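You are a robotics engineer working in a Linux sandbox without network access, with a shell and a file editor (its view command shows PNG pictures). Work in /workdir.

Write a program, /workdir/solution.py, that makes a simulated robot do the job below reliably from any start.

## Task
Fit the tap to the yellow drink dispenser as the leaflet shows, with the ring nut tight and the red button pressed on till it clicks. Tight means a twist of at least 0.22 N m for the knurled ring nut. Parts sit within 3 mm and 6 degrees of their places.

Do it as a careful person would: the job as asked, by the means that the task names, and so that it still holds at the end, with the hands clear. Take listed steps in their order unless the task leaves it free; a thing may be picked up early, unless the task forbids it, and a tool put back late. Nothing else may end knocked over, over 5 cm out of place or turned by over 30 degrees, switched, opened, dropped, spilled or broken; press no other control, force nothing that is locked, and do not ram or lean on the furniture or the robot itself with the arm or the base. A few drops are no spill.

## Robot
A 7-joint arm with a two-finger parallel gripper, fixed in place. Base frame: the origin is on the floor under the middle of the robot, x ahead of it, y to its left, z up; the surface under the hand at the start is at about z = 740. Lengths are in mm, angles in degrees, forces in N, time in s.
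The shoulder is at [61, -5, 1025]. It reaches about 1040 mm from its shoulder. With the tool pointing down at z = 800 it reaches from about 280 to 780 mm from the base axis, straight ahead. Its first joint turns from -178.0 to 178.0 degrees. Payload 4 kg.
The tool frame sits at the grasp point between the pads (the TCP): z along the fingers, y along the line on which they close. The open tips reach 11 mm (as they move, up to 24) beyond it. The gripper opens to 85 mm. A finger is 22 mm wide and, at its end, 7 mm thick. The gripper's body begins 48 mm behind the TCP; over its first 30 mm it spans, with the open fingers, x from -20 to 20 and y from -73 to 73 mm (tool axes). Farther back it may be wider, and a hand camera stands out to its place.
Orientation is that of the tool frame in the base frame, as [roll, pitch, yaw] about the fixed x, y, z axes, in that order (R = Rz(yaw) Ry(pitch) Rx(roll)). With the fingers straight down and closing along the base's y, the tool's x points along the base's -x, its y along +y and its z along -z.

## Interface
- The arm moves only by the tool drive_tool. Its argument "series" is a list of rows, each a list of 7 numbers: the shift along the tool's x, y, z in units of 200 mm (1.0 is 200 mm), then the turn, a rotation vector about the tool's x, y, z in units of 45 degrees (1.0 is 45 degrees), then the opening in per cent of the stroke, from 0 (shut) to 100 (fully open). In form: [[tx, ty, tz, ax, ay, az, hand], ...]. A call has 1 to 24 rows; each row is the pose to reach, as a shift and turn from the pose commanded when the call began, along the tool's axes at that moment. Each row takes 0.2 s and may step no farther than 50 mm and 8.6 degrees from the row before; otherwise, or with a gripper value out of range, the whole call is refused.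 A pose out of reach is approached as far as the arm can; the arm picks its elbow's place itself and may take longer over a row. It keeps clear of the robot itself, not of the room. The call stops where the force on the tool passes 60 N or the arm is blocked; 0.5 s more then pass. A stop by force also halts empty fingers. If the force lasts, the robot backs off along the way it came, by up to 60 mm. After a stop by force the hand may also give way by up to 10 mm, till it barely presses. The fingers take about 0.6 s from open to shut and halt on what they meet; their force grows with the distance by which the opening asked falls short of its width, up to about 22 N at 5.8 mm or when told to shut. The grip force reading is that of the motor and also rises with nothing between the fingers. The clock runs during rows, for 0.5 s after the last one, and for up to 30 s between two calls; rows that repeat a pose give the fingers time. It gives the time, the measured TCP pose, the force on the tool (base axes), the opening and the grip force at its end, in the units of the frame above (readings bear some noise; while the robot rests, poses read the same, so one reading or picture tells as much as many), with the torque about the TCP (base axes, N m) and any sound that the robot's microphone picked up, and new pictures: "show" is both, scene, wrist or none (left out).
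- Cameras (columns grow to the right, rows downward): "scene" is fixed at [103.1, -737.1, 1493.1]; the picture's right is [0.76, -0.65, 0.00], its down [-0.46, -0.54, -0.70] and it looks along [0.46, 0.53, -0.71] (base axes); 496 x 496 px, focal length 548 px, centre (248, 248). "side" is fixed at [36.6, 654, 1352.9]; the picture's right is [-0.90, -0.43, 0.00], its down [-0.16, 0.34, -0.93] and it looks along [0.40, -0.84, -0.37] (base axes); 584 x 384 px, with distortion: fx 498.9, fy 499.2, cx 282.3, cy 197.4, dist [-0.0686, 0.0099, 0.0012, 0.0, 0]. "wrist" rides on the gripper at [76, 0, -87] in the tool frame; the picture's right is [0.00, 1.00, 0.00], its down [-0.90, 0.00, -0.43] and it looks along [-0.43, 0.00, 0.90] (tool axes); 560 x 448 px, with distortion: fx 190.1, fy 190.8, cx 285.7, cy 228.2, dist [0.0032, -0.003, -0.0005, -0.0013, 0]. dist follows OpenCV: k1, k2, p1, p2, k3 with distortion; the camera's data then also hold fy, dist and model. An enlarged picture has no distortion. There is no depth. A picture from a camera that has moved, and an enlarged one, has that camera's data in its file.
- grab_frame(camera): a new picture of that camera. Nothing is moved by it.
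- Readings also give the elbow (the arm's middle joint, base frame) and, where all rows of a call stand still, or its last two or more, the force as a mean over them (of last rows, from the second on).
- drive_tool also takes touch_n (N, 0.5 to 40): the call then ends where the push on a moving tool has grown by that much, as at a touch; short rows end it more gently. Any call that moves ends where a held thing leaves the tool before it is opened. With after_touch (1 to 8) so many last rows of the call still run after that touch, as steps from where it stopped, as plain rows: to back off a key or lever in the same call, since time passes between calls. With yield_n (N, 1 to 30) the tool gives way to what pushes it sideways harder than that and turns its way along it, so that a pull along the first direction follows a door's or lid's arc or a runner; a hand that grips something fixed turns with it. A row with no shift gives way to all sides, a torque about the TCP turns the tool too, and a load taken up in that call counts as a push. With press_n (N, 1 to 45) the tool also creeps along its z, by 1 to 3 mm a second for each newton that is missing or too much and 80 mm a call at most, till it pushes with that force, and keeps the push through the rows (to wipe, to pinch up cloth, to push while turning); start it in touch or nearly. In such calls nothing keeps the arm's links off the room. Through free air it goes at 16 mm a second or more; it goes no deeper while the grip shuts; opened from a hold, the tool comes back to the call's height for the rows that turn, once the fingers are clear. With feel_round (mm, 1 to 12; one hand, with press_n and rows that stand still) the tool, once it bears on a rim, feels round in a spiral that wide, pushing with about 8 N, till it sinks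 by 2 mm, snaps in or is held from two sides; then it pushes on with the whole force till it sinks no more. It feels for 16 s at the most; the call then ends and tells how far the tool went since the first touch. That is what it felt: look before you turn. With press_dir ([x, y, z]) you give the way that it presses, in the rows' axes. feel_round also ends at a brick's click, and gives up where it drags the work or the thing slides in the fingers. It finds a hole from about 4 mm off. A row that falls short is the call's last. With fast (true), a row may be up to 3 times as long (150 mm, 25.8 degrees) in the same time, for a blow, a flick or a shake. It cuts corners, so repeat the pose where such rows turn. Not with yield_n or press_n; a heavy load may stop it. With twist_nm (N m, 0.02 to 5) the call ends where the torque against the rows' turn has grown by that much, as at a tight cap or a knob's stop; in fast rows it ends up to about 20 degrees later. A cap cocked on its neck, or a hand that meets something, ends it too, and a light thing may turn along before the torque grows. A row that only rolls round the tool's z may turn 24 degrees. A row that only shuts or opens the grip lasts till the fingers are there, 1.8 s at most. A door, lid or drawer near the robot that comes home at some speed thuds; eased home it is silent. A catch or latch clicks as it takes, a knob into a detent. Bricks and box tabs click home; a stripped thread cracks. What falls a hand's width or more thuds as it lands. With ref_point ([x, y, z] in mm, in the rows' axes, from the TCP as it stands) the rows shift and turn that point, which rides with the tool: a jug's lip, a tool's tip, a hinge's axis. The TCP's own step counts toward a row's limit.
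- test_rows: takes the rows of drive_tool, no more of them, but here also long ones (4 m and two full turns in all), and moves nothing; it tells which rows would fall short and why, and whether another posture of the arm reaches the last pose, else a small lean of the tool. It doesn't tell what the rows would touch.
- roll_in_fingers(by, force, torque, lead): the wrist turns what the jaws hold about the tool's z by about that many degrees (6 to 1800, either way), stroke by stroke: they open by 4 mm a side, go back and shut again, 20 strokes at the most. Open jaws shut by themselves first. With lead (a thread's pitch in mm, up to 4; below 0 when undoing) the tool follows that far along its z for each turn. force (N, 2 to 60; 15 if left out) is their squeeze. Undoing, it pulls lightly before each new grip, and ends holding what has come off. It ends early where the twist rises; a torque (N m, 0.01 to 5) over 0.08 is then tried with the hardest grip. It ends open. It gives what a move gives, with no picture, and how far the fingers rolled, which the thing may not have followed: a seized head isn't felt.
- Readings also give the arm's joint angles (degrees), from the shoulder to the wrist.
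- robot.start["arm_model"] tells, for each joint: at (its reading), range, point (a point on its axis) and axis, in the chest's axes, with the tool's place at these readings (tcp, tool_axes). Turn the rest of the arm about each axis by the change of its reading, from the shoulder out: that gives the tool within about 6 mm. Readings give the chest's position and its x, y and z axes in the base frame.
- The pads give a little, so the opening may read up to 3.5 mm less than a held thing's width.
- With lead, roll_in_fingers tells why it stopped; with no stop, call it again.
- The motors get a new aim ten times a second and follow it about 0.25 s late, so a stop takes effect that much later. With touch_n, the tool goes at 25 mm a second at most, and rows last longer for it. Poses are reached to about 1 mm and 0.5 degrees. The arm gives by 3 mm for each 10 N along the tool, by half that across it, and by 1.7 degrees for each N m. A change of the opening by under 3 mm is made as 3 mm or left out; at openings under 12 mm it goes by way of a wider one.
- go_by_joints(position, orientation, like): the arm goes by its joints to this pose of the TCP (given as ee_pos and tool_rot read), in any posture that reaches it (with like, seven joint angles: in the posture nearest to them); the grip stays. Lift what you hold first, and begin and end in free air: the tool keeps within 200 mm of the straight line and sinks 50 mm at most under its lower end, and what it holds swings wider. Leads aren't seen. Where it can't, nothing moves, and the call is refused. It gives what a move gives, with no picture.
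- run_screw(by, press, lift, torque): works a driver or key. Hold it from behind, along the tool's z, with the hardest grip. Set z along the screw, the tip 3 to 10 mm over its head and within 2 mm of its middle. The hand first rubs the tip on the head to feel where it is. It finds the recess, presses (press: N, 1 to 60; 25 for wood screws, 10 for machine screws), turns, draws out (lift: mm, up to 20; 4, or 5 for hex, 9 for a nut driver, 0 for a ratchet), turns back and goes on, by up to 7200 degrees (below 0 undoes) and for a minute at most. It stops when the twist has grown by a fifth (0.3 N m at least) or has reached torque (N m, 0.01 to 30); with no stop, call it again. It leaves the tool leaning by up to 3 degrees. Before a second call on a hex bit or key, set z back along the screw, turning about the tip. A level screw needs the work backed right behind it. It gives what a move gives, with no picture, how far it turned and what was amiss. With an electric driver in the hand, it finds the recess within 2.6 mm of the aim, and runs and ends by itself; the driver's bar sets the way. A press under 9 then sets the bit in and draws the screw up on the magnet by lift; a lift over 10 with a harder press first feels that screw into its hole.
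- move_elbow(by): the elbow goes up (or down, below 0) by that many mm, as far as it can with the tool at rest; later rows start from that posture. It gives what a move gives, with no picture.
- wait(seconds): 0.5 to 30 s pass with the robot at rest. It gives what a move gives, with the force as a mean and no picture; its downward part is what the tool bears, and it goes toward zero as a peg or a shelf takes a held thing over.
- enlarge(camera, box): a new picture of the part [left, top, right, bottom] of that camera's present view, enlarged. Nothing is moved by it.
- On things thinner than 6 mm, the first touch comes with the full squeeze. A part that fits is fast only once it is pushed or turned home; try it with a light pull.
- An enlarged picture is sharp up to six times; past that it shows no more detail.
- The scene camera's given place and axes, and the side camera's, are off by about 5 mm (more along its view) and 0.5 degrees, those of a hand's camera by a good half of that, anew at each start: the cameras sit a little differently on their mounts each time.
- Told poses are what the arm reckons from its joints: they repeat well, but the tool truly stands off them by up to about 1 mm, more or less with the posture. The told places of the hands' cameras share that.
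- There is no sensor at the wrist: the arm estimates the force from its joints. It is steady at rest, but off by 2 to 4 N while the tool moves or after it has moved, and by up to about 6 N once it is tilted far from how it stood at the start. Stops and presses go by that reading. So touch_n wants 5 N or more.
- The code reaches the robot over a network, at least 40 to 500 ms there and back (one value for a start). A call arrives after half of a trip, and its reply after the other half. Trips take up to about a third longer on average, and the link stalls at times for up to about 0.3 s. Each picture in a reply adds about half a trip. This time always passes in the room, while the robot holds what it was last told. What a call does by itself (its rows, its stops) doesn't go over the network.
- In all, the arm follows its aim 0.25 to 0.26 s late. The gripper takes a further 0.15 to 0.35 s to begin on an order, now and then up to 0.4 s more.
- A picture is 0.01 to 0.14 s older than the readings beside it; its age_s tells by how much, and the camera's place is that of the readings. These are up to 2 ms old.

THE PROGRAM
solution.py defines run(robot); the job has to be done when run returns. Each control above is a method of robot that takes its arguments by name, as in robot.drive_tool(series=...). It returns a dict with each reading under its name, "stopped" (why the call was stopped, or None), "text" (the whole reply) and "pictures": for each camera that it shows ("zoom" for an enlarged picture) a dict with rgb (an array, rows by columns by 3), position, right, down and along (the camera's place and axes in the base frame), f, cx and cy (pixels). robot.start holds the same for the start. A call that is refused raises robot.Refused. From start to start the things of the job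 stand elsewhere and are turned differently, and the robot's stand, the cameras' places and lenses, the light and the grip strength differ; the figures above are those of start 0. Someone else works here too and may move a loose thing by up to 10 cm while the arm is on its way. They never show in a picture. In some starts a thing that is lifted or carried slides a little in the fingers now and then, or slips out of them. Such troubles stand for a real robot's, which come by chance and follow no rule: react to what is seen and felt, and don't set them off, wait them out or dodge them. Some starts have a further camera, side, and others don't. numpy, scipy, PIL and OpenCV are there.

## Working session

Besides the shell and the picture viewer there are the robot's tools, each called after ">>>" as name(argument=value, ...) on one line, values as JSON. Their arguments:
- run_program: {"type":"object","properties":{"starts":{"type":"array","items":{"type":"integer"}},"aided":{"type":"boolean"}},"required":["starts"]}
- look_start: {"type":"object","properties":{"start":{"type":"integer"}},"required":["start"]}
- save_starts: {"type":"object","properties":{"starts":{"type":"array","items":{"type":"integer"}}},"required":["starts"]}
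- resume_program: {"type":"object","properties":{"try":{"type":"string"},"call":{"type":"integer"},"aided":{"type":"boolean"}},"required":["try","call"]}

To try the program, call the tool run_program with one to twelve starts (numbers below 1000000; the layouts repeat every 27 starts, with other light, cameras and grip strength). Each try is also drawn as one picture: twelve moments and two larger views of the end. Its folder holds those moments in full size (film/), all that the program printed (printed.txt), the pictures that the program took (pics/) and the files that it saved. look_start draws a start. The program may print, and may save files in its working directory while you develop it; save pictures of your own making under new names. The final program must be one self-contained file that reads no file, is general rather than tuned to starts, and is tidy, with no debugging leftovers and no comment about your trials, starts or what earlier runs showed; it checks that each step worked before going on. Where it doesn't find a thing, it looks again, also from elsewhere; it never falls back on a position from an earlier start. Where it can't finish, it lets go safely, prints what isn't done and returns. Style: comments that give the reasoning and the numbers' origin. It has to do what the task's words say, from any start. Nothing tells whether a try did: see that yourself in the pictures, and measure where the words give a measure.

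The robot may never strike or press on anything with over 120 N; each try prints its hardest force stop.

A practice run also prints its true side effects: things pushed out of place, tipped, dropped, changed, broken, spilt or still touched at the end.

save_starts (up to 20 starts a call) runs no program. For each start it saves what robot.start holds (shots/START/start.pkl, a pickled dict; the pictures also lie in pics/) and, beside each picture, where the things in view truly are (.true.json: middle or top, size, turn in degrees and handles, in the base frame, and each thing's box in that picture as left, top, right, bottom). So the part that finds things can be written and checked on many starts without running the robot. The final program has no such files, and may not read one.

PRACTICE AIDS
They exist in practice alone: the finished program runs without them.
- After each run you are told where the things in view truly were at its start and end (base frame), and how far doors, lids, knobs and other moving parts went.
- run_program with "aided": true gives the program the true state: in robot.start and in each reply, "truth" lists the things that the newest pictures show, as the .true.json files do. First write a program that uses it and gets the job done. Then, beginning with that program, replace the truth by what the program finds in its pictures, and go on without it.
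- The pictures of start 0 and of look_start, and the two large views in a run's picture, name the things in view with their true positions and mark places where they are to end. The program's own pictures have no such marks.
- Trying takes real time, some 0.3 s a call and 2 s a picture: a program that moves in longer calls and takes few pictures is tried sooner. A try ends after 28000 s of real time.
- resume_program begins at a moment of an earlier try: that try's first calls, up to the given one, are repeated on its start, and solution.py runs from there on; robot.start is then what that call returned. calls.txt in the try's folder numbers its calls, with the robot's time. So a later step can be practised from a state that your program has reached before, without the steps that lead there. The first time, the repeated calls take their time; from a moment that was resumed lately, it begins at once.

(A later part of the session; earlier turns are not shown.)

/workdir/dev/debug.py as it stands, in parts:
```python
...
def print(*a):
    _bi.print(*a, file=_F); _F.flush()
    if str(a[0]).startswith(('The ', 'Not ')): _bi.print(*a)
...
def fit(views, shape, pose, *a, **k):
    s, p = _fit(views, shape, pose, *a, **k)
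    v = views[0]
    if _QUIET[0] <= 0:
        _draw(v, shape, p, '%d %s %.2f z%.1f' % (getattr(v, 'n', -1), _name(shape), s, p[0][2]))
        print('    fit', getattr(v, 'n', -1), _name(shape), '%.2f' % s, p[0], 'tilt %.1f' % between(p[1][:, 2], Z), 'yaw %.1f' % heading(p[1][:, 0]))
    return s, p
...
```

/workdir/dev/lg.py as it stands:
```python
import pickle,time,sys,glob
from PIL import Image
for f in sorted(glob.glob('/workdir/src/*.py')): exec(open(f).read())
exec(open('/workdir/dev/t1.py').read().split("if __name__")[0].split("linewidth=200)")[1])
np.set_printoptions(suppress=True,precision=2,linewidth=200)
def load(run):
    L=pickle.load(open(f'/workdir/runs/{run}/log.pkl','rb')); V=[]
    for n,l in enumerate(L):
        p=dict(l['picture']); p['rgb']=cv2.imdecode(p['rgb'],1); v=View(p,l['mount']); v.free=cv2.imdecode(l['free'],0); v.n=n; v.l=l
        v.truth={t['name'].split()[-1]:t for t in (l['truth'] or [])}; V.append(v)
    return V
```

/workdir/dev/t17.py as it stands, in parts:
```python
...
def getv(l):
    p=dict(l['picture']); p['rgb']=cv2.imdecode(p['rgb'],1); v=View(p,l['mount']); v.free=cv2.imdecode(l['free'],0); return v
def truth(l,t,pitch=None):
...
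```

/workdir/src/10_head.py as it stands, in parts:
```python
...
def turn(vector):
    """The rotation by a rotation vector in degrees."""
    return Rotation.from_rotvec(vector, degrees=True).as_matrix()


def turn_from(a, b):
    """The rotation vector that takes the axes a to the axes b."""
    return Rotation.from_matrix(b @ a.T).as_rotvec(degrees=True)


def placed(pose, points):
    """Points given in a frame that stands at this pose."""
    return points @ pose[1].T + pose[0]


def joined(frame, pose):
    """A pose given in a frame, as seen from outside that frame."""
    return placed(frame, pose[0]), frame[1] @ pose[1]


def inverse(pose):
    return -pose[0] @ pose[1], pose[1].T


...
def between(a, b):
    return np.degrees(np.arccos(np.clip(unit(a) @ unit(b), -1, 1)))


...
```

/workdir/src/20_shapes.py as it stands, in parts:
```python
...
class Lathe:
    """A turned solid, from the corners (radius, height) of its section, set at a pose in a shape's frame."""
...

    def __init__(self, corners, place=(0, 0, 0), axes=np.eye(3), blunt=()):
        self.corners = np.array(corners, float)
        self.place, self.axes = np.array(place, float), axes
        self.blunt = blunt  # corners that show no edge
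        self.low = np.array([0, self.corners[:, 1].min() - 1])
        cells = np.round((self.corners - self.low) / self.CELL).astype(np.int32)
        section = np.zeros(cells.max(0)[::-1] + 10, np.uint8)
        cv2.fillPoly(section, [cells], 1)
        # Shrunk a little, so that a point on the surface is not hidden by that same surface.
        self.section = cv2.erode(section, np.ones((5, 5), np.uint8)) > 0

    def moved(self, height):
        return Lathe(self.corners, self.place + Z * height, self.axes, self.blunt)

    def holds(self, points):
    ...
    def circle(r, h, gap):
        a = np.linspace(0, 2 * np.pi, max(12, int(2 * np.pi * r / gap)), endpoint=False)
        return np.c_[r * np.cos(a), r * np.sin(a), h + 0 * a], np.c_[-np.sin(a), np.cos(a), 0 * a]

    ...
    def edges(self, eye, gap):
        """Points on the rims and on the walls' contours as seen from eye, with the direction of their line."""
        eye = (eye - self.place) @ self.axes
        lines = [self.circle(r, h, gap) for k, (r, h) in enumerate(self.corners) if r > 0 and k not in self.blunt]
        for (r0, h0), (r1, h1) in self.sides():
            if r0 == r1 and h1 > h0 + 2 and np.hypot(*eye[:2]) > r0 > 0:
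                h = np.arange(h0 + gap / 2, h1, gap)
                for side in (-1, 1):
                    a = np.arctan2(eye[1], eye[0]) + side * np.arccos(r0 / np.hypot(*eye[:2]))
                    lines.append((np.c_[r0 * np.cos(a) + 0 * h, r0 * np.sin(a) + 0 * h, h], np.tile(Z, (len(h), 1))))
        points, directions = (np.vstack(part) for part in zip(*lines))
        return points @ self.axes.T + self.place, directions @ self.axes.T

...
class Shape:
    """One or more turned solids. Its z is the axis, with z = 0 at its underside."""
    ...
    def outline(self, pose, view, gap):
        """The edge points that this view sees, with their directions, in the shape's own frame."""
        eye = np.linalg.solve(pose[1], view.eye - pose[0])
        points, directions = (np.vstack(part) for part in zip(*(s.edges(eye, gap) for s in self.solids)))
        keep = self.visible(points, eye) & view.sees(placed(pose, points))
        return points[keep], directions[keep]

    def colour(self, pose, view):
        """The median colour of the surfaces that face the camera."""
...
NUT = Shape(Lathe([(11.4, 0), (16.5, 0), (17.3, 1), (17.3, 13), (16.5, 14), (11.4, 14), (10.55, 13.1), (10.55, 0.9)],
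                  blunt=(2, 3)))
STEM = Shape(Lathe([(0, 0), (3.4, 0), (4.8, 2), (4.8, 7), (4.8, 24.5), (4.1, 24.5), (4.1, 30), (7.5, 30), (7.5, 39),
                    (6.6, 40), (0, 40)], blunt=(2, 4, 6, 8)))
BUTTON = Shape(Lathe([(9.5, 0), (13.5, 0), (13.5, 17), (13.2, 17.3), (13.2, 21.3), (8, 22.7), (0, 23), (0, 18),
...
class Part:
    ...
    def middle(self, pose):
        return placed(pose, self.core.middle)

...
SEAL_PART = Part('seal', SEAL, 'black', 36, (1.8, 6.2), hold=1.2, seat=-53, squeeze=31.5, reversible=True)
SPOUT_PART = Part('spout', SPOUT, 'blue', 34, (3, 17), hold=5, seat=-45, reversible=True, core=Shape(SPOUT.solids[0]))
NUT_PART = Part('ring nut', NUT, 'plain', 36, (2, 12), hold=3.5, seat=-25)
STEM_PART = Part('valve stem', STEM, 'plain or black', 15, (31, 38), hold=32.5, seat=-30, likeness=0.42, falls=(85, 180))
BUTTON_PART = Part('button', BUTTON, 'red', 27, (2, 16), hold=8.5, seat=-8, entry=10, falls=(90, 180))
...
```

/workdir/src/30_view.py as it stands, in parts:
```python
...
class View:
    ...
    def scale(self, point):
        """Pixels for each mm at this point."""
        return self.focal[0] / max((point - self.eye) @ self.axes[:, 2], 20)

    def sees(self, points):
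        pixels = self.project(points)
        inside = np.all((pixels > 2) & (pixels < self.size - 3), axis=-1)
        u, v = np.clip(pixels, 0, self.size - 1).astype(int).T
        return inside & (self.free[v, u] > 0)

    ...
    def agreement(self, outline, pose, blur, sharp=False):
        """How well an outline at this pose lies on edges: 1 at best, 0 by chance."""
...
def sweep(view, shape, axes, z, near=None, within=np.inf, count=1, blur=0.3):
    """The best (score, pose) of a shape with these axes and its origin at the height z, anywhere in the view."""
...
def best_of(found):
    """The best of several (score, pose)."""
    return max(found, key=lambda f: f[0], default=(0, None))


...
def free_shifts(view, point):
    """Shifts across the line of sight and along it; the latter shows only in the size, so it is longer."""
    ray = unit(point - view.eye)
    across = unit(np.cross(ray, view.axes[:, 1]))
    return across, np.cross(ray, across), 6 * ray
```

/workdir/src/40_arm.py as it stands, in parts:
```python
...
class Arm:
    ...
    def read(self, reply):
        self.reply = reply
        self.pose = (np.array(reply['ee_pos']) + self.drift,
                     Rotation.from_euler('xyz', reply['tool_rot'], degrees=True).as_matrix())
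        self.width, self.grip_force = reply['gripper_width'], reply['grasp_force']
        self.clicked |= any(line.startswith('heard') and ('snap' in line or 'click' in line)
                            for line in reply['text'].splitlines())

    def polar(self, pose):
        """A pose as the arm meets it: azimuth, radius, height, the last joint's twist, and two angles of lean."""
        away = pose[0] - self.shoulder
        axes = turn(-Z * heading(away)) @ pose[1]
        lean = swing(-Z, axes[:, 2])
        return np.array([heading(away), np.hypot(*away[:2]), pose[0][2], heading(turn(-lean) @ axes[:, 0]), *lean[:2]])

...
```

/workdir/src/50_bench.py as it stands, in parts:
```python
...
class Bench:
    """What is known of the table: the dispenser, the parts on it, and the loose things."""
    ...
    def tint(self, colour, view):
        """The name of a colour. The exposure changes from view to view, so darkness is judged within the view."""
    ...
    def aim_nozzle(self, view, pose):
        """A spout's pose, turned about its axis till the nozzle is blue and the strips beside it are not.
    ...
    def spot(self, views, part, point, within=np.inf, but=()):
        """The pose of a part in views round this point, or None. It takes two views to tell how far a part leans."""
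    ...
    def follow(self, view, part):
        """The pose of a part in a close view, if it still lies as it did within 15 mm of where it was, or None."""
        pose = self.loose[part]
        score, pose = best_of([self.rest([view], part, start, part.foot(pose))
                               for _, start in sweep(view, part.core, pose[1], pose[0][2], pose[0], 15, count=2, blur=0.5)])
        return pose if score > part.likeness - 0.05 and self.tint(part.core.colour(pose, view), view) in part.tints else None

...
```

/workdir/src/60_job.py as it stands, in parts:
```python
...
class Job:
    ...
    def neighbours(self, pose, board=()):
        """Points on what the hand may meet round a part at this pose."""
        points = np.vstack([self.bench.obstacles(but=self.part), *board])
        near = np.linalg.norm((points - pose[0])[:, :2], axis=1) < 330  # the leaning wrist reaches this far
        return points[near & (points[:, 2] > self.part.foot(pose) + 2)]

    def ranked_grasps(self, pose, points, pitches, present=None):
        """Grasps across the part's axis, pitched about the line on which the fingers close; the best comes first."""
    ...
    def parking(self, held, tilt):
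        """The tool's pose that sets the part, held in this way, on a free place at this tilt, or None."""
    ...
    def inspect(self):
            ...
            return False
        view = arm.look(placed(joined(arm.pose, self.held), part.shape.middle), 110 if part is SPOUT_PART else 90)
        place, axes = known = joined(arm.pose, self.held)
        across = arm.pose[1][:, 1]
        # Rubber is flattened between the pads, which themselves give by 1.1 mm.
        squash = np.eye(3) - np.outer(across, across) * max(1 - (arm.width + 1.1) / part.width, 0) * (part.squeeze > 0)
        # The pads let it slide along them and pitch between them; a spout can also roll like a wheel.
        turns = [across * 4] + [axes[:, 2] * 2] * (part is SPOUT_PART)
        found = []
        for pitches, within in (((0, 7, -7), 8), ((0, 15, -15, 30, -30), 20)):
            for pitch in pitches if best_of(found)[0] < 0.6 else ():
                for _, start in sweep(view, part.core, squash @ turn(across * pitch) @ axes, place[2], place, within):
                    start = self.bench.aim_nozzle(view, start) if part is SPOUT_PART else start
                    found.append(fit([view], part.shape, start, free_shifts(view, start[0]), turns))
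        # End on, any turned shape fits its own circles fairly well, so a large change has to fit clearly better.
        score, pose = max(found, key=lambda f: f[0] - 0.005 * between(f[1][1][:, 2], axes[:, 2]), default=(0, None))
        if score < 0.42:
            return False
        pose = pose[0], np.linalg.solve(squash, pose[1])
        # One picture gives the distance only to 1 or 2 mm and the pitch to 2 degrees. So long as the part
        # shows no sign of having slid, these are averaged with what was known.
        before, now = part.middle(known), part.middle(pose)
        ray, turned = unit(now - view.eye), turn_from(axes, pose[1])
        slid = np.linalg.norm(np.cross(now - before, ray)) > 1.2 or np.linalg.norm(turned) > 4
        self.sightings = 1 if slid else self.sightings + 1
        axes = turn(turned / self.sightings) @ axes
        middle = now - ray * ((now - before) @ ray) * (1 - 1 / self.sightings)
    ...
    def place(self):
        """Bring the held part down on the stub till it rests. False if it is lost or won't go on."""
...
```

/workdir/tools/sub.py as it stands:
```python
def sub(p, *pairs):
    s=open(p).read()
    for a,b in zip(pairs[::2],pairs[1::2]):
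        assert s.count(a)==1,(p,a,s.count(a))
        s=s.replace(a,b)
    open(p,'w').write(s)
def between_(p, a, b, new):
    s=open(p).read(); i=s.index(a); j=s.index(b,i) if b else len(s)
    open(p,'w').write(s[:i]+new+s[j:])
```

View /tmp/p.png

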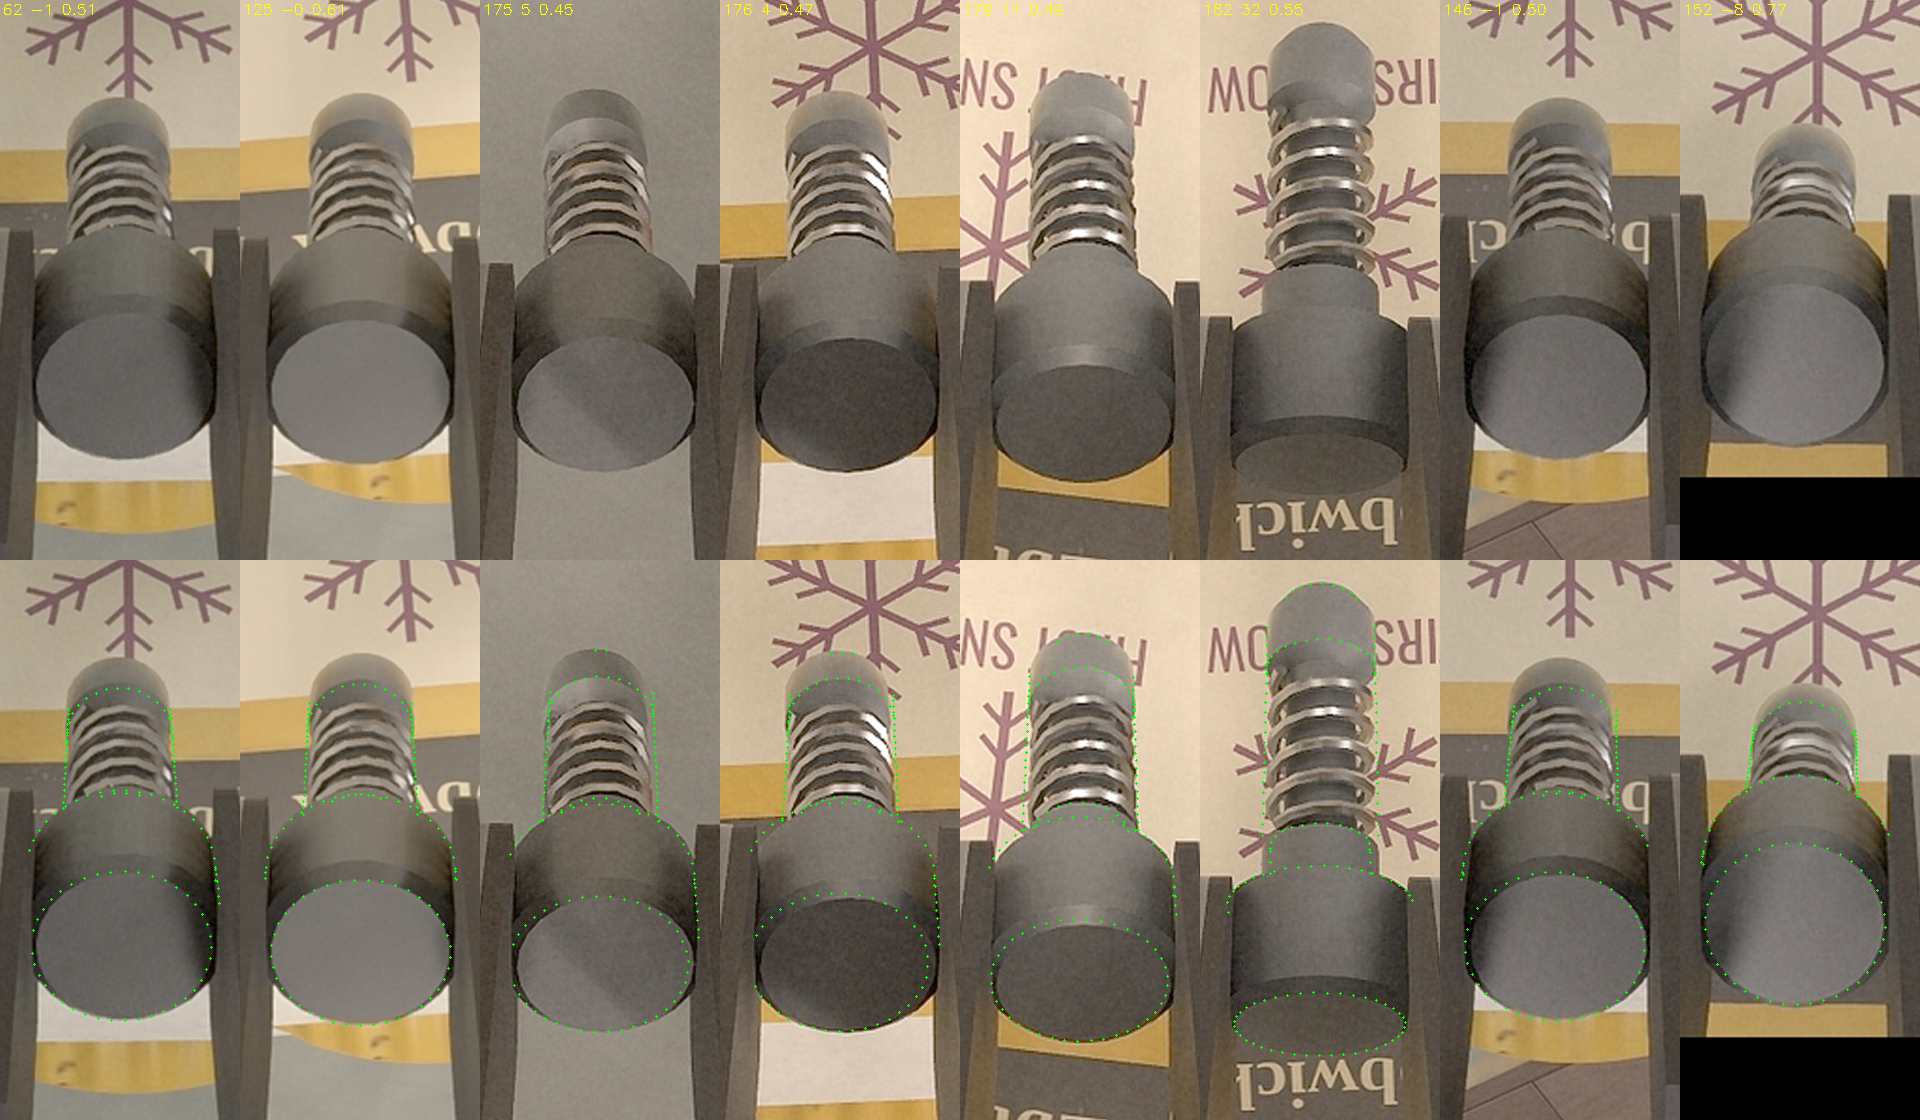

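```bash
cd /workdir && cat > dev/t18.py <<'EOF'
exec(open('dev/t17.py').read().split("if __name__")[0])
C=[(0, 0), (3.4, 0), (4.8, 2), (4.8, 7), (4.8, 24.5), (4.1, 24.5), (4.1, 30), (7.5, 30), (7.5, 39), (6.6, 40), (0, 40)]
C2=[(0, 0), (3.4, 0), (4.7, 1.6), (4.7, 7), (4.6, 24.5), (4.3, 24.5), (4.3, 30), (7.5, 30), (7.5, 39), (6.7, 40), (0, 40)]
var={'old':(C,(2,4,6,8)),'A':(C,(4,6,8)),'B':(C,(4,6)),'C':(C,(3,4,6,8)),'D':(C,(3,4,6)),'E':(C,(3,4,5,6))}
for name in sys.argv[1:]:
    shape=Shape(Lathe(var[name][0],blunt=var[name][1])); R=[]
    for run,n,l,t in S:
        v=getv(l); pose,a=truth(l,t); across=l['pose'][1][:,1]
        if abs(between(l['pose'][1][:,1],Z)-90)>3 or t['tilt']>60: continue
        found=[]
        for pitch in (0,7,-7,15,-15,30,-30):
            axes=turn(across*pitch)@pose[1]; place=placed(pose,Z*35)-axes[:,2]*35
            for _,st in sweep(v,shape,axes,place[2],place,8):
                found.append(fit([v],shape,st,free_shifts(v,st[0]),[across*4]))
        err=lambda p:turn_from(pose[1],p[1])@across
        s,p=best_of(found); good=best_of([f for f in found if abs(err(f[1]))<5])[0]; bad=best_of([f for f in found if abs(err(f[1]))>=5])[0]
        R.append((err(p),((p[0]-pose[0])@l['pose'][1])[0],good,good-bad))
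        if abs(err(p))>5: print('   ',name,run,n,'%.1f'%err(p),'%.2f %.2f'%(good,bad))
    R=np.array(R); ok=np.abs(R[:,0])<5
    print(name,len(R),'wrong',(~ok).sum(),'pitch %.1f+-%.1f'%(R[ok,0].mean(),R[ok,0].std()),'tip x %.1f+-%.1f'%(R[ok,1].mean(),R[ok,1].std()),'score',np.percentile(R[:,2],[0,10,50]),'margin',np.percentile(R[:,3],[0,10,50]),flush=True)
EOF
(OMP_NUM_THREADS=1 python dev/t18.py old A C > /tmp/a.txt &  OMP_NUM_THREADS=1 python dev/t18.py B D E > /tmp/b.txt; wait); cat /tmp/a.txt /tmp/b.txt
```

```text
    old 017_start1 51 -9.3 0.62 0.66
    old 019_start0 61 -8.9 0.59 0.66
    old 019_start11 56 5.9 0.63 0.64
    old 019_start13 44 -9.6 0.58 0.67
    old 019_start2 49 -10.1 0.69 0.72
    old 019_start8 53 -10.5 0.53 0.55
    old 019_start9 47 -7.6 0.59 0.66
    old 024_start27 64 -12.3 0.61 0.65
    old 024_start34 54 -11.6 0.66 0.71
    old 026_start37 105 -8.4 0.61 0.74
    old 029_start30 175 -28.2 0.46 0.55
    old 029_start30 176 -8.3 0.48 0.51
old 80 wrong 12 pitch 1.1+-1.4 tip x -0.1+-1.3 score [0.46 0.54 0.64] margin [-0.13 -0.04  0.06]
    A 017_start1 51 -9.1 0.62 0.65
    A 019_start0 61 -6.9 0.61 0.65
    A 019_start10 56 -7.6 0.59 0.67
    A 019_start11 58 -11.6 0.62 0.63
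    A 019_start13 44 -10.0 0.60 0.67
    A 019_start8 50 -10.1 0.52 0.54
    A 019_start8 53 -11.2 0.56 0.57
    A 019_start9 47 -8.1 0.63 0.64
    A 024_start27 61 -8.5 0.69 0.71
    A 024_start27 64 -8.5 0.64 0.68
    A 025_start40 103 -7.8 0.55 0.56
    A 026_start37 105 -8.7 0.63 0.73
    A 029_start30 175 -28.3 0.44 0.57
    A 029_start30 176 -27.4 0.51 0.56
    A 029_start30 178 -18.7 0.47 0.52
    A 029_start31 145 -30.2 0.46 0.49
    A 029_start31 151 -7.8 0.60 0.62
A 80 wrong 17 pitch 0.6+-0.9 tip x -0.4+-1.1 score [0.44 0.55 0.66] margin [-0.13 -0.03  0.07]
    C 017_start6 55 -9.8 0.62 0.65
    C 019_start0 61 -6.7 0.56 0.65
    C 019_start10 56 -7.9 0.59 0.66
    C 019_start8 50 -9.4 0.55 0.58
    C 019_start8 52 -12.3 0.52 0.52
    C 019_start8 53 -11.1 0.55 0.57
    C 019_start9 47 -8.3 0.59 0.62
    C 024_start27 64 -8.7 0.64 0.67
    C 024_start34 54 -11.5 0.63 0.73
    C 026_start37 105 -8.8 0.62 0.70
    C 029_start30 175 -26.9 0.46 0.49
    C 029_start30 176 -27.4 0.45 0.52
    C 029_start30 178 6.1 0.50 0.50
C 80 wrong 13 pitch 0.6+-1.0 tip x -0.5+-1.1 score [0.45 0.55 0.65] margin [-0.1  -0.03  0.08]
    B 019_start8 52 -11.7 0.42 0.47
    B 026_start37 105 -8.2 0.59 0.61
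    B 029_start30 176 -17.6 0.42 0.51
    B 029_start30 178 -18.3 0.00 0.47
B 80 wrong 4 pitch 0.5+-0.8 tip x -0.3+-1.2 score [0.   0.53 0.65] margin [-0.47  0.05  0.14]
    D 019_start8 52 11.5 0.43 0.48
    D 019_start8 55 11.5 0.39 0.50
    D 029_start30 176 -16.0 0.44 0.47
D 80 wrong 3 pitch 0.3+-1.0 tip x -0.5+-1.4 score [0.39 0.53 0.64] margin [-0.11  0.04  0.14]
    E 019_start8 52 11.0 0.45 0.47
    E 019_start8 55 11.6 0.38 0.49
    E 029_start30 176 -16.0 0.42 0.47
E 80 wrong 3 pitch 0.4+-1.0 tip x -0.6+-1.1 score [0.38 0.53 0.66] margin [-0.11  0.05  0.15]
```

```bash
cd /workdir && cat > dev/t19.py <<'EOF'
exec(open('dev/t17.py').read().split("if __name__")[0])
def model(q):
    rt,rk,hk,hk2,rs,hs,rc,hh,rh,hb,rb=q
    return Shape(Lathe([(0,0),(rt,0),(rk,hk),(rk,hk2),(rs,hk2+0.01),(rs,hs),(rc,hs),(rc,hh),(rh,hh),(rh,hb),(rb,40),(0,40)],blunt=(4,5,7)))
q=np.array([3.4,4.8,2,7,4.8,24.5,4.1,30,7.5,39,6.6]); names='rt rk hk hk2 rs hs rc hh rh hb rb'.split()
D=[]
for k,(run,n,l,t) in enumerate(S):
    if abs(between(l['pose'][1][:,1],Z)-90)>3 or (k%3 and t['tilt']<12 and 'start30' not in run): continue
    v=getv(l); pose,a=truth(l,t); D.append([v,pose,l['pose'][1][:,1]])
print(len(D))
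def score(shape,refit):
    r=[]
    for d in D:
        v,pose,across=d
        s,p=fit([v],shape,pose,free_shifts(v,pose[0])[:2],(),(0.3,0.13) if refit else (0.13,))
        if refit: d[1]=p
        r.append(v.agreement(shape.outline(p,v,1.0),p,max(0.7,0.13*v.scale(p[0])),True))
    return np.mean(r)
best=score(model(q),True); print(best)
for step in (0.3,0.15):
  for i in range(len(q)):
    for sgn in (1,-1):
        moved=False
        while True:
            q2=q.copy(); q2[i]+=sgn*step*(2 if names[i][0]=='h' and names[i]!='hb' else 1); s=score(model(q2),False)
            if s>best+0.0005: best,q,moved=s,q2,True
            else: break
        if moved: break
    print(names[i],q[i].round(2),round(best,3),flush=True)
  best=score(model(q),True)
print(q)
EOF
time python dev/t19.py
```

```text
38
0.24644975633877145
rt 3.4 0.246
rk 4.8 0.246
hk 2.0 0.246
hk2 7.0 0.246
rs 4.5 0.264
hs 23.9 0.271
rc 4.1 0.271
hh 30.0 0.271
rh 7.5 0.271
hb 39.0 0.271
rb 6.6 0.271
rt 3.4 0.278
rk 4.8 0.278
hk 2.0 0.278
hk2 7.0 0.278
rs 4.5 0.278
hs 23.9 0.278
rc 4.4 0.28
hh 30.0 0.28
rh 7.5 0.28
hb 38.85 0.281
rb 6.6 0.281
[ 3.4   4.8   2.    7.    4.5  23.9   4.4  30.    7.5  38.85  6.6 ]
real	0m23.183s
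user	0m23.007s
sys	0m0.355s
```

```bash
cd /workdir && python - <<'EOF'
exec(open('tools/sub.py').read())
sub('dev/t18.py', "C2=[(0, 0), (3.4, 0), (4.7, 1.6), (4.7, 7), (4.6, 24.5), (4.3, 24.5), (4.3, 30), (7.5, 30), (7.5, 39), (6.7, 40), (0, 40)]",
 "C2=[(0,0),(3.4,0),(4.8,2),(4.8,7),(4.5,7),(4.5,24),(4.5,30),(7.5,30),(7.5,38.9),(6.6,40),(0,40)]",
 "var={", "var={'F':(C2,(4,6)),'G':(C2,(3,4,6)),'H':(C2,(4,5,6)),'I':(C2,(3,4,5,6)),")
EOF
(OMP_NUM_THREADS=1 python dev/t18.py F G > /tmp/a.txt &  OMP_NUM_THREADS=1 python dev/t18.py H I > /tmp/b.txt; wait); cat /tmp/a.txt /tmp/b.txt; cat dev/t12.py | head -40
```

```text
    F 019_start8 52 16.8 0.44 0.45
    F 019_start8 55 11.7 0.42 0.50
    F 029_start30 175 -7.8 0.46 0.49
    F 029_start30 176 -17.6 0.42 0.51
F 80 wrong 4 pitch 0.4+-0.7 tip x 0.0+-1.0 score [0.42 0.55 0.67] margin [-0.09  0.06  0.17]
    G 029_start30 176 -16.5 0.44 0.47
G 80 wrong 1 pitch 0.4+-0.8 tip x -0.1+-1.0 score [0.44 0.57 0.67] margin [-0.02  0.06  0.15]
    H 019_start8 55 11.8 0.40 0.49
    H 029_start30 176 -17.6 0.42 0.51
    H 029_start30 178 -15.7 0.45 0.47
H 80 wrong 3 pitch 0.4+-0.9 tip x -0.0+-1.2 score [0.4  0.57 0.68] margin [-0.09  0.05  0.16]
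    I 019_start8 52 10.8 0.46 0.55
    I 029_start30 176 -16.5 0.45 0.47
I 80 wrong 2 pitch 0.4+-0.8 tip x -0.1+-1.0 score [0.45 0.57 0.67] margin [-0.08  0.06  0.16]
exec(open('dev/lg.py').read())
import os,re
from multiprocessing import Pool
NAME={p.name:p for p in PARTS}
def job(run):
    V=load(run); out=[]; T=open(f'runs/{run}/trace.txt').read().split('\n'); seen=set()
    for i,l in enumerate(T):
        if not l.startswith('  > on_stub'): continue
        n=next(int(x.split()[1]) for x in T[i:] if x.startswith('    fit')); vs=V[n-1:n+1]; part=NAME[vs[0].l['part']]
        res=next(x for x in T[i:] if x.startswith('  < on_stub'))
        if (part,res[:17]) in seen or len([1 for p,_ in seen if p is part])>1: continue
        seen.add((part,res[:17]))
        b=Bench(None); b.stub,b.top,b.white=V[min(n+1,len(V)-1)].l['bench']; k=PARTS.index(part); txt=run[2:3]+run[9:]+' '
        for j in (k,k+1)[:5-k]:
            b.fitted={p:p.seat for p in PARTS[:j]}; b.on_stub(vs,PARTS[j]); s,p=best_of(b.scores)
            txt+='%s %.2f %s | '%(PARTS[j].name[-4:],s,p and round(p[0][2]-b.top-PARTS[j].seat,1))
        out.append(txt+res[12:])
    return out
runs=[r for r in sorted(os.listdir('runs')) if r[:3] in('025',)]
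with Pool(2) as P: R=P.map(job,runs,1)
for o in R: print('\n'.join(o))
```

```bash
cd /workdir && cat > dev/t20.py <<'EOF'
exec(open('dev/lg.py').read())
import os
from multiprocessing import Pool
G=Shape(Lathe([(0,0),(3.4,0),(4.8,2),(4.8,7),(4.5,7),(4.5,24),(4.5,30),(7.5,30),(7.5,38.9),(6.6,40),(0,40)],blunt=(3,4,6)))
G2=Shape(Lathe([(0,0),(3.4,0),(4.8,2),(4.8,7),(4.5,7),(4.5,24),(4.5,30),(7.5,30),(7.5,38.9),(6.6,40),(0,40)],blunt=(4,6)))
OLD=STEM
def job(run):
    V=load(run); out=[]; cnt={}
    for v in V:
        if v.l['width']<25 or v.l['bench'][0] is None or v.n<12: continue
        b=Bench(None); b.stub,b.top,b.white=v.l['bench']; t=v.truth.get('stem')
        c=np.array(t['centre'],float) if t else None
        inview=t is not None and v.sees(c[None]+np.array([[0,0,20],[0,0,-20],[15,0,0],[-15,0,0],[0,15,0],[0,-15,0]])).all()
        if t and c[2]>900: continue
        if not inview and (t and v.sees(c[None])[0] or v.l['point'][2]>800 or v.scale(v.l['point'])>2): continue
        kind=('lie' if t['tilt']>30 else 'up')+('C' if v.scale(c)>2 else 'F') if inview else 'none'
        cnt[kind]=cnt.get(kind,0)+1
        if cnt[kind]>(2 if kind=='none' else 3): continue
        r=[]
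        for shape in (OLD,G,G2):
            STEM_PART.shape=STEM_PART.core=shape; b.upset={STEM_PART} if kind[:2]!='up' else set()
            b.spot([v],STEM_PART,c if inview else v.l['point'],25 if inview else np.inf); s,p=best_of(b.scores)
            r+=[s,np.linalg.norm(STEM_PART.middle(p)-c) if p and inview else -1]
        out.append((kind,run,v.n,*r))
    return out
runs=[r for r in sorted(os.listdir('runs')) if r[:3] in('022','023','024','025','026','027','029') and os.path.exists(f'runs/{r}/log.pkl')]
with Pool(2) as P: R=sum(P.map(job,runs,1),[])
for kind in ('upF','upC','lieF','lieC','none'):
    A=np.array([r[3:] for r in R if r[0]==kind]); print(kind,len(A))
    for k,name in enumerate(('old','G','G2')): print('  ',name,'score',np.percentile(A[:,2*k],[0,10,50,90,100]),'err',np.percentile(A[:,2*k+1],[50,90,100]))
pickle.dump(R,open('/tmp/t20.pkl','wb'))
EOF
time OMP_NUM_THREADS=1 python dev/t20.py
```

```text
multiprocessing.pool.RemoteTraceback: 
"""
Traceback (most recent call last):
  File "/workdir/dev/t20.py", line 10, in job
    if v.l['width']<25 or v.l['bench'][0] is None or v.n<12: continue
                          ~~~^^^^^^^^^
KeyError: 'bench'
"""

The above exception was the direct cause of the following exception:

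Traceback (most recent call last):
  File "/workdir/dev/t20.py", line 27, in <module>
    with Pool(2) as P: R=sum(P.map(job,runs,1),[])
                             ~~~~~^^^^^^^^^^^^
KeyError: 'bench'

real	3m10.783s
user	5m36.812s
sys	0m8.423s
```

```bash
cd /workdir && sed -i "s/v.l\['bench'\]\[0\] is None/'bench' not in v.l or v.l['bench'][0] is None/" dev/t20.py && time OMP_NUM_THREADS=1 python dev/t20.py
```

```text
upF 29
   old score [0.   0.57 0.67 0.78 0.88] err [ 1.77 14.25 18.  ]
   G score [0.   0.6  0.68 0.79 0.8 ] err [ 1.19 10.34 14.81]
   G2 score [0.   0.57 0.65 0.78 0.8 ] err [ 1.18 10.27 14.84]
upC 33
   old score [0.51 0.55 0.66 0.76 0.83] err [ 0.92  8.34 13.97]
   G score [0.44 0.51 0.66 0.77 0.86] err [0.88 1.51 7.74]
   G2 score [0.43 0.53 0.66 0.77 0.83] err [0.89 1.51 2.68]
lieF 10
   old score [0.47 0.49 0.52 0.57 0.67] err [ 2.93 27.08 30.31]
   G score [0.43 0.44 0.46 0.49 0.58] err [19.82 28.05 29.37]
   G2 score [0.41 0.42 0.45 0.5  0.6 ] err [14.5  24.47 30.99]
lieC 10
   old score [0.46 0.47 0.61 0.65 0.68] err [ 2.04  8.5  18.69]
   G score [0.34 0.35 0.48 0.56 0.61] err [ 4.51 19.07 20.75]
   G2 score [0.33 0.34 0.5  0.58 0.61] err [ 1.69 12.63 18.88]
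none 24
   old score [0.   0.09 0.38 0.52 0.59] err [-1. -1. -1.]
   G score [0.   0.06 0.35 0.51 0.56] err [-1. -1. -1.]
   G2 score [0.   0.   0.31 0.51 0.54] err [-1. -1. -1.]
real	4m32.815s
user	8m17.093s
sys	0m11.090s
```

```bash
cd /workdir && python - <<'EOF'
exec(open('tools/sub.py').read())
sub('src/20_shapes.py', "axes=np.eye(3), blunt=()):", "axes=np.eye(3), blunt=(), side_on=None):",
"        self.blunt = blunt  # corners that show no edge\n", "        self.blunt, self.side_on = blunt, side_on or blunt  # corners that show no edge, seen end on and side on\n",
"self.axes, self.blunt)\n", "self.axes, self.blunt, self.side_on)\n",
"        lines = [self.circle(r, h, gap) for k, (r, h) in enumerate(self.corners) if r > 0 and k not in self.blunt]\n",
"        blunt = self.side_on if 55 < between(eye, Z) < 125 else self.blunt\n        lines = [self.circle(r, h, gap) for k, (r, h) in enumerate(self.corners) if r > 0 and k not in blunt]\n",
'''STEM = Shape(Lathe([(0, 0), (3.4, 0), (4.8, 2), (4.8, 7), (4.8, 24.5), (4.1, 24.5), (4.1, 30), (7.5, 30), (7.5, 39),
                    (6.6, 40), (0, 40)], blunt=(2, 4, 6, 8)))''',
'''STEM = Shape(Lathe([(0, 0), (3.4, 0), (4.8, 2), (4.8, 7), (4.5, 7), (4.5, 24), (4.5, 30), (7.5, 30), (7.5, 38.9),
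                    (6.6, 40), (0, 40)], blunt=(3, 4, 6), side_on=(2, 4, 6, 8)))''')
s=open('dev/t20.py').read()
s=s.replace("OLD=STEM","G=STEM; OLD=Shape(Lathe([(0, 0), (3.4, 0), (4.8, 2), (4.8, 7), (4.8, 24.5), (4.1, 24.5), (4.1, 30), (7.5, 30), (7.5, 39),(6.6, 40), (0, 40)], blunt=(2, 4, 6, 8)))\nG2=Shape(Lathe([(0, 0), (3.4, 0), (4.8, 2), (4.8, 7), (4.7, 24.3), (4.3, 24.3), (4.3, 30), (7.5, 30), (7.5, 38.9),(6.6, 40), (0, 40)], blunt=(3,4,6),side_on=(2, 4, 6, 8)))")
s=s.replace("        cnt[kind]=cnt","        if kind[:3]!='lie': continue\n        cnt[kind]=cnt").replace("else 3)","else 6)").replace("for kind in ('upF','upC','lieF','lieC','none')","for kind in ('lieF','lieC')")
open('dev/t20b.py','w').write(s+"\nfor r in R: print(r[:3],np.array(r[3:]))\n")
EOF
time OMP_NUM_THREADS=1 python dev/t20b.py
```

```text
lieF 10
   old score [0.47 0.49 0.52 0.57 0.67] err [ 2.93 27.08 30.31]
   G score [0.44 0.44 0.48 0.52 0.61] err [14.13 28.05 29.37]
   G2 score [0.45 0.45 0.48 0.57 0.64] err [ 6.   20.99 23.65]
lieC 13
   old score [0.46 0.47 0.6  0.64 0.68] err [ 1.88  7.35 18.69]
   G score [0.41 0.42 0.52 0.6  0.61] err [ 1.43  1.88 18.88]
   G2 score [0.45 0.46 0.61 0.63 0.65] err [ 1.84  7.24 18.88]
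('lieC', '022_start27', 34) [0.46 1.88 0.42 1.86 0.45 1.85]
('lieC', '022_start28', 37) [0.54 1.96 0.55 1.85 0.56 1.84]
('lieC', '022_start32', 37) [0.59 2.12 0.41 1.88 0.59 2.2 ]
('lieF', '023_start27', 17) [0.54 1.97 0.49 9.31 0.47 9.39]
('lieF', '023_start27', 18) [ 0.47 26.72  0.45 20.7   0.45 20.7 ]
('lieF', '023_start27', 19) [0.55 2.5  0.49 2.6  0.45 1.19]
('lieF', '023_start28', 18) [0.5  9.9  0.51 9.18 0.56 2.61]
('lieF', '023_start28', 19) [ 0.51  1.77  0.44 27.9   0.49  1.52]
('lieF', '023_start28', 20) [ 0.56  3.36  0.45 29.37  0.47  9.53]
('lieC', '023_start28', 21) [0.63 1.83 0.52 1.88 0.62 1.87]
('lieF', '023_start35', 20) [ 0.52 30.31  0.48 23.65  0.48 23.65]
('lieF', '023_start35', 21) [ 0.49 18.97  0.47 18.95  0.47 18.95]
('lieF', '023_start35', 22) [0.49 1.35 0.47 1.44 0.49 0.99]
('lieF', '025_start40', 119) [0.67 0.31 0.61 0.34 0.64 0.32]
('lieC', '025_start40', 120) [0.6  0.31 0.5  0.27 0.63 0.24]
('lieC', '025_start40', 121) [0.64 1.01 0.59 1.09 0.62 0.93]
('lieC', '025_start40', 122) [ 0.68 18.69  0.61 18.88  0.61 18.88]
('lieC', '025_start40', 123) [0.63 0.26 0.58 0.25 0.65 0.24]
('lieC', '029_start30', 183) [0.63 7.37 0.6  1.28 0.63 1.37]
('lieC', '029_start30', 184) [0.62 7.29 0.56 1.43 0.63 7.28]
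('lieC', '029_start30', 185) [0.47 7.08 0.42 1.5  0.45 7.08]
('lieC', '029_start30', 186) [0.56 1.31 0.51 1.26 0.5  1.34]
('lieC', '029_start30', 187) [0.5  1.32 0.51 1.25 0.51 1.28]
real	1m30.678s
user	2m47.513s
sys	0m6.656s
```

```bash
cd /workdir && python - <<'EOF'
exec(open('tools/sub.py').read())
sub('dev/t18.py', "var={", "C3=[(0, 0), (3.4, 0), (4.8, 2), (4.8, 7), (4.7, 24.3), (4.3, 24.3), (4.3, 30), (7.5, 30), (7.5, 38.9),(6.6, 40), (0, 40)]\nC4=[(0, 0), (3.4, 0), (4.7, 2), (4.7, 7), (4.7, 24.3), (4.3, 24.3), (4.3, 30), (7.5, 30), (7.5, 38.9),(6.6, 40), (0, 40)]\nvar={'J':(C3,(3,4,6)),'K':(C4,(3,4,6)),")
s=open('dev/t20b.py').read()
s=s.replace("G=STEM;","G=Shape(Lathe([(0, 0), (3.4, 0), (4.7, 2), (4.7, 7), (4.7, 24.3), (4.3, 24.3), (4.3, 30), (7.5, 30), (7.5, 38.9),(6.6, 40), (0, 40)], blunt=(3,4,6),side_on=(2, 4, 6, 8)));").replace("(OLD,G,G2)","(G,)").replace("('old','G','G2')","('K',)")
open('dev/t20c.py','w').write(s)
EOF
(OMP_NUM_THREADS=1 python dev/t18.py J > /tmp/a.txt &  OMP_NUM_THREADS=1 python dev/t18.py K > /tmp/b.txt; wait); cat /tmp/a.txt /tmp/b.txt;  OMP_NUM_THREADS=1 python dev/t20c.py
```

```text
    J 019_start9 47 6.4 0.69 0.70
J 80 wrong 1 pitch 0.5+-0.9 tip x -0.2+-0.9 score [0.52 0.59 0.69] margin [-0.    0.06  0.16]
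    K 029_start30 175 -15.1 0.41 0.43
    K 029_start30 176 -15.7 0.43 0.48
K 80 wrong 2 pitch 0.8+-0.9 tip x 0.2+-1.1 score [0.41 0.55 0.67] margin [-0.04  0.05  0.17]
lieF 10
   K score [0.45 0.46 0.49 0.58 0.65] err [ 2.24 19.12 20.7 ]
lieC 13
   K score [0.3  0.44 0.56 0.63 0.63] err [ 1.84  7.25 18.88]
('lieC', '022_start27', 34) [0.45 1.85]
('lieC', '022_start28', 37) [0.53 1.84]
('lieC', '022_start32', 37) [0.3  2.43]
('lieF', '023_start27', 17) [0.51 1.82]
('lieF', '023_start27', 18) [ 0.45 20.7 ]
('lieF', '023_start27', 19) [0.51 9.12]
('lieF', '023_start28', 18) [0.58 2.64]
('lieF', '023_start28', 19) [0.47 1.76]
('lieF', '023_start28', 20) [0.46 9.94]
('lieC', '023_start28', 21) [0.56 1.87]
('lieF', '023_start35', 20) [0.49 1.85]
('lieF', '023_start35', 21) [ 0.47 18.95]
('lieF', '023_start35', 22) [0.5  1.54]
('lieF', '025_start40', 119) [0.65 0.33]
('lieC', '025_start40', 120) [0.57 0.28]
('lieC', '025_start40', 121) [0.63 1.08]
('lieC', '025_start40', 122) [ 0.61 18.88]
('lieC', '025_start40', 123) [0.63 0.25]
('lieC', '029_start30', 183) [0.62 1.35]
('lieC', '029_start30', 184) [0.6  7.28]
('lieC', '029_start30', 185) [0.44 7.12]
('lieC', '029_start30', 186) [0.53 1.32]
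('lieC', '029_start30', 187) [0.49 1.26]
```

```bash
cd /workdir && python - <<'EOF'
exec(open('tools/sub.py').read())
sub('src/20_shapes.py', '''STEM = Shape(Lathe([(0, 0), (3.4, 0), (4.8, 2), (4.8, 7), (4.5, 7), (4.5, 24), (4.5, 30), (7.5, 30), (7.5, 38.9),
                    (6.6, 40), (0, 40)], blunt=(3, 4, 6), side_on=(2, 4, 6, 8)))''',
'''# The stem's spring, from 7 to 24 mm, has no straight contour; a slight taper leaves that out.
STEM = Shape(Lathe([(0, 0), (3.4, 0), (4.8, 2), (4.8, 7), (4.7, 24.3), (4.3, 24.3), (4.3, 30), (7.5, 30), (7.5, 38.9),
                    (6.6, 40), (0, 40)], blunt=(3, 4, 6), side_on=(2, 4, 6, 8)))''')
sub('src/50_bench.py', "        return pose if score > part.likeness - 0.05 and self.tint(part.core.colour(pose, view), view) in part.tints else None",
 "        return pose if score > part.likeness else None")
sub('src/60_job.py', '''        found = []
        for pitches, within in (((0, 7, -7), 8), ((0, 15, -15, 30, -30), 20)):
            for pitch in pitches if best_of(found)[0] < 0.6 else ():
                for _, start in sweep(view, part.core, squash @ turn(across * pitch) @ axes, place[2], place, within):
                    start = self.bench.aim_nozzle(view, start) if part is SPOUT_PART else start
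                    found.append(fit([view], part.shape, start, free_shifts(view, start[0]), turns))
        # End on, any turned shape fits its own circles fairly well, so a large change has to fit clearly better.
        score, pose = max(found, key=lambda f: f[0] - 0.005 * between(f[1][1][:, 2], axes[:, 2]), default=(0, None))
        if score < 0.42:
            return False
''', '''        gripped, found = Z * np.mean(part.band), []
        for pitches, within in (((0, 7, -7), 8), ((0, 15, -15, 30, -30), 15)):
            for pitch in pitches if best_of(found)[0] < 0.6 else ():
                pitched = squash @ turn(across * pitch) @ axes
                near = placed(known, gripped) - pitched @ gripped
                for _, start in sweep(view, part.core, pitched, near[2], near, within):
                    start = self.bench.aim_nozzle(view, start) if part is SPOUT_PART else start
                    score, pose = fit([view], part.shape, start, free_shifts(view, start[0]), turns)
                    # Other circles, its own or the stub's, fit fairly well too, so a large change has to fit better.
                    change = np.linalg.norm(placed(pose, gripped) - placed(known, gripped)) + between(pose[1][:, 2], axes[:, 2]) / 2
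                    found.append((score - 0.008 * change, pose))
        score, pose = best_of(found)
        if score < 0.36:
            return False
''')
EOF
cat > dev/t21.py <<'EOF'
exec(open('dev/lg.py').read())
class R: start=pickle.load(open(glob.glob('shots/*/start.pkl')[0],'rb'))
V=load('029_start30'); v=V[45]; b=Bench(None); b.stub,b.top,b.white=v.l['bench']
pose=(np.array([98.4,-618.58,765.94]),turn(Z*3.6)@turn(Y*90)); c=NUT.colour(pose,v); print(c/b.white,b.tint(c,v),np.median(v.rgb[...,1][v.free>0]))
V=load('029_start31'); j=Job(R); b=j.bench; b.stub,b.top,b.white=V[50].l['bench']; b.fitted={SEAL_PART:-53,SPOUT_PART:-45}; I=np.eye(3)
T={}
for v in V[:50]: T.update(v.truth)
print({k:t['centre'] for k,t in T.items()}, j.arm.shoulder)
b.loose={BUTTON_PART:(np.array([224,-626,747.6]),I),STEM_PART:(np.array([76,-689.4,739.6]),I)}
j.part=part=NUT_PART; j.vacated=[np.array([140,-538,747.6]),np.array([165,-597,747.6])]
pose=(np.array([132.68,-543,764.87]),turn(Z*8)@turn(Y*90)); points=j.neighbours(pose)
G=j.ranked_grasps(pose,points,range(-180,180,5))
for k,g in enumerate(G):
    pitch=between(g[1][:,2],-pose[1][:,2])
    if pitch<62: print(k,j.arm.polar(g)[3:],round(pitch),[bool(j.parking(joined(inverse(g),pose),t)) for t in (0,90)])
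print(len(G))
EOF
python dev/t21.py
```

```text
[93.92 86.   73.17] wood 110.0
{'dispenser': [319.0, -415.0, 840.0], 'seal': [340.0, -498.0, 891.0], 'spout': [343.0, -511.0, 905.0], 'stem': [76.0, -689.0, 760.0], 'nut': [141.0, -541.0, 766.0], 'button': [224.0, -627.0, 759.0], 'board': [155.0, -609.0, 752.0], 'leaflet': [439.0, -754.0, 873.0], 'ear': [380.0, -336.0, 521.0], 'wall': [297.0, -417.0, 521.0], 'top': [247.0, -594.0, 521.0], 'box': [106.0, -735.0, 534.0], 'mailer': [361.0, -481.0, 521.0]} [  59.9    0.  1024.7]
26 [-91.19 -29.99   0.62] 60 [False, True]
43 [-89.34 -29.91   7.51] 60 [False, True]
108 [-87.12 -30.04  14.2 ] 60 [False, True]
131 [-93.37 -30.23  -6.08] 60 [False, True]
161 [-84.92 -30.36  20.91] 60 [False, True]
177 [-86.55 -35.05  13.87] 55 [False, True]
178 [-84.02 -35.4   20.32] 55 [False, True]
179 [-95.22 -30.59 -12.97] 60 [False, True]
186
```

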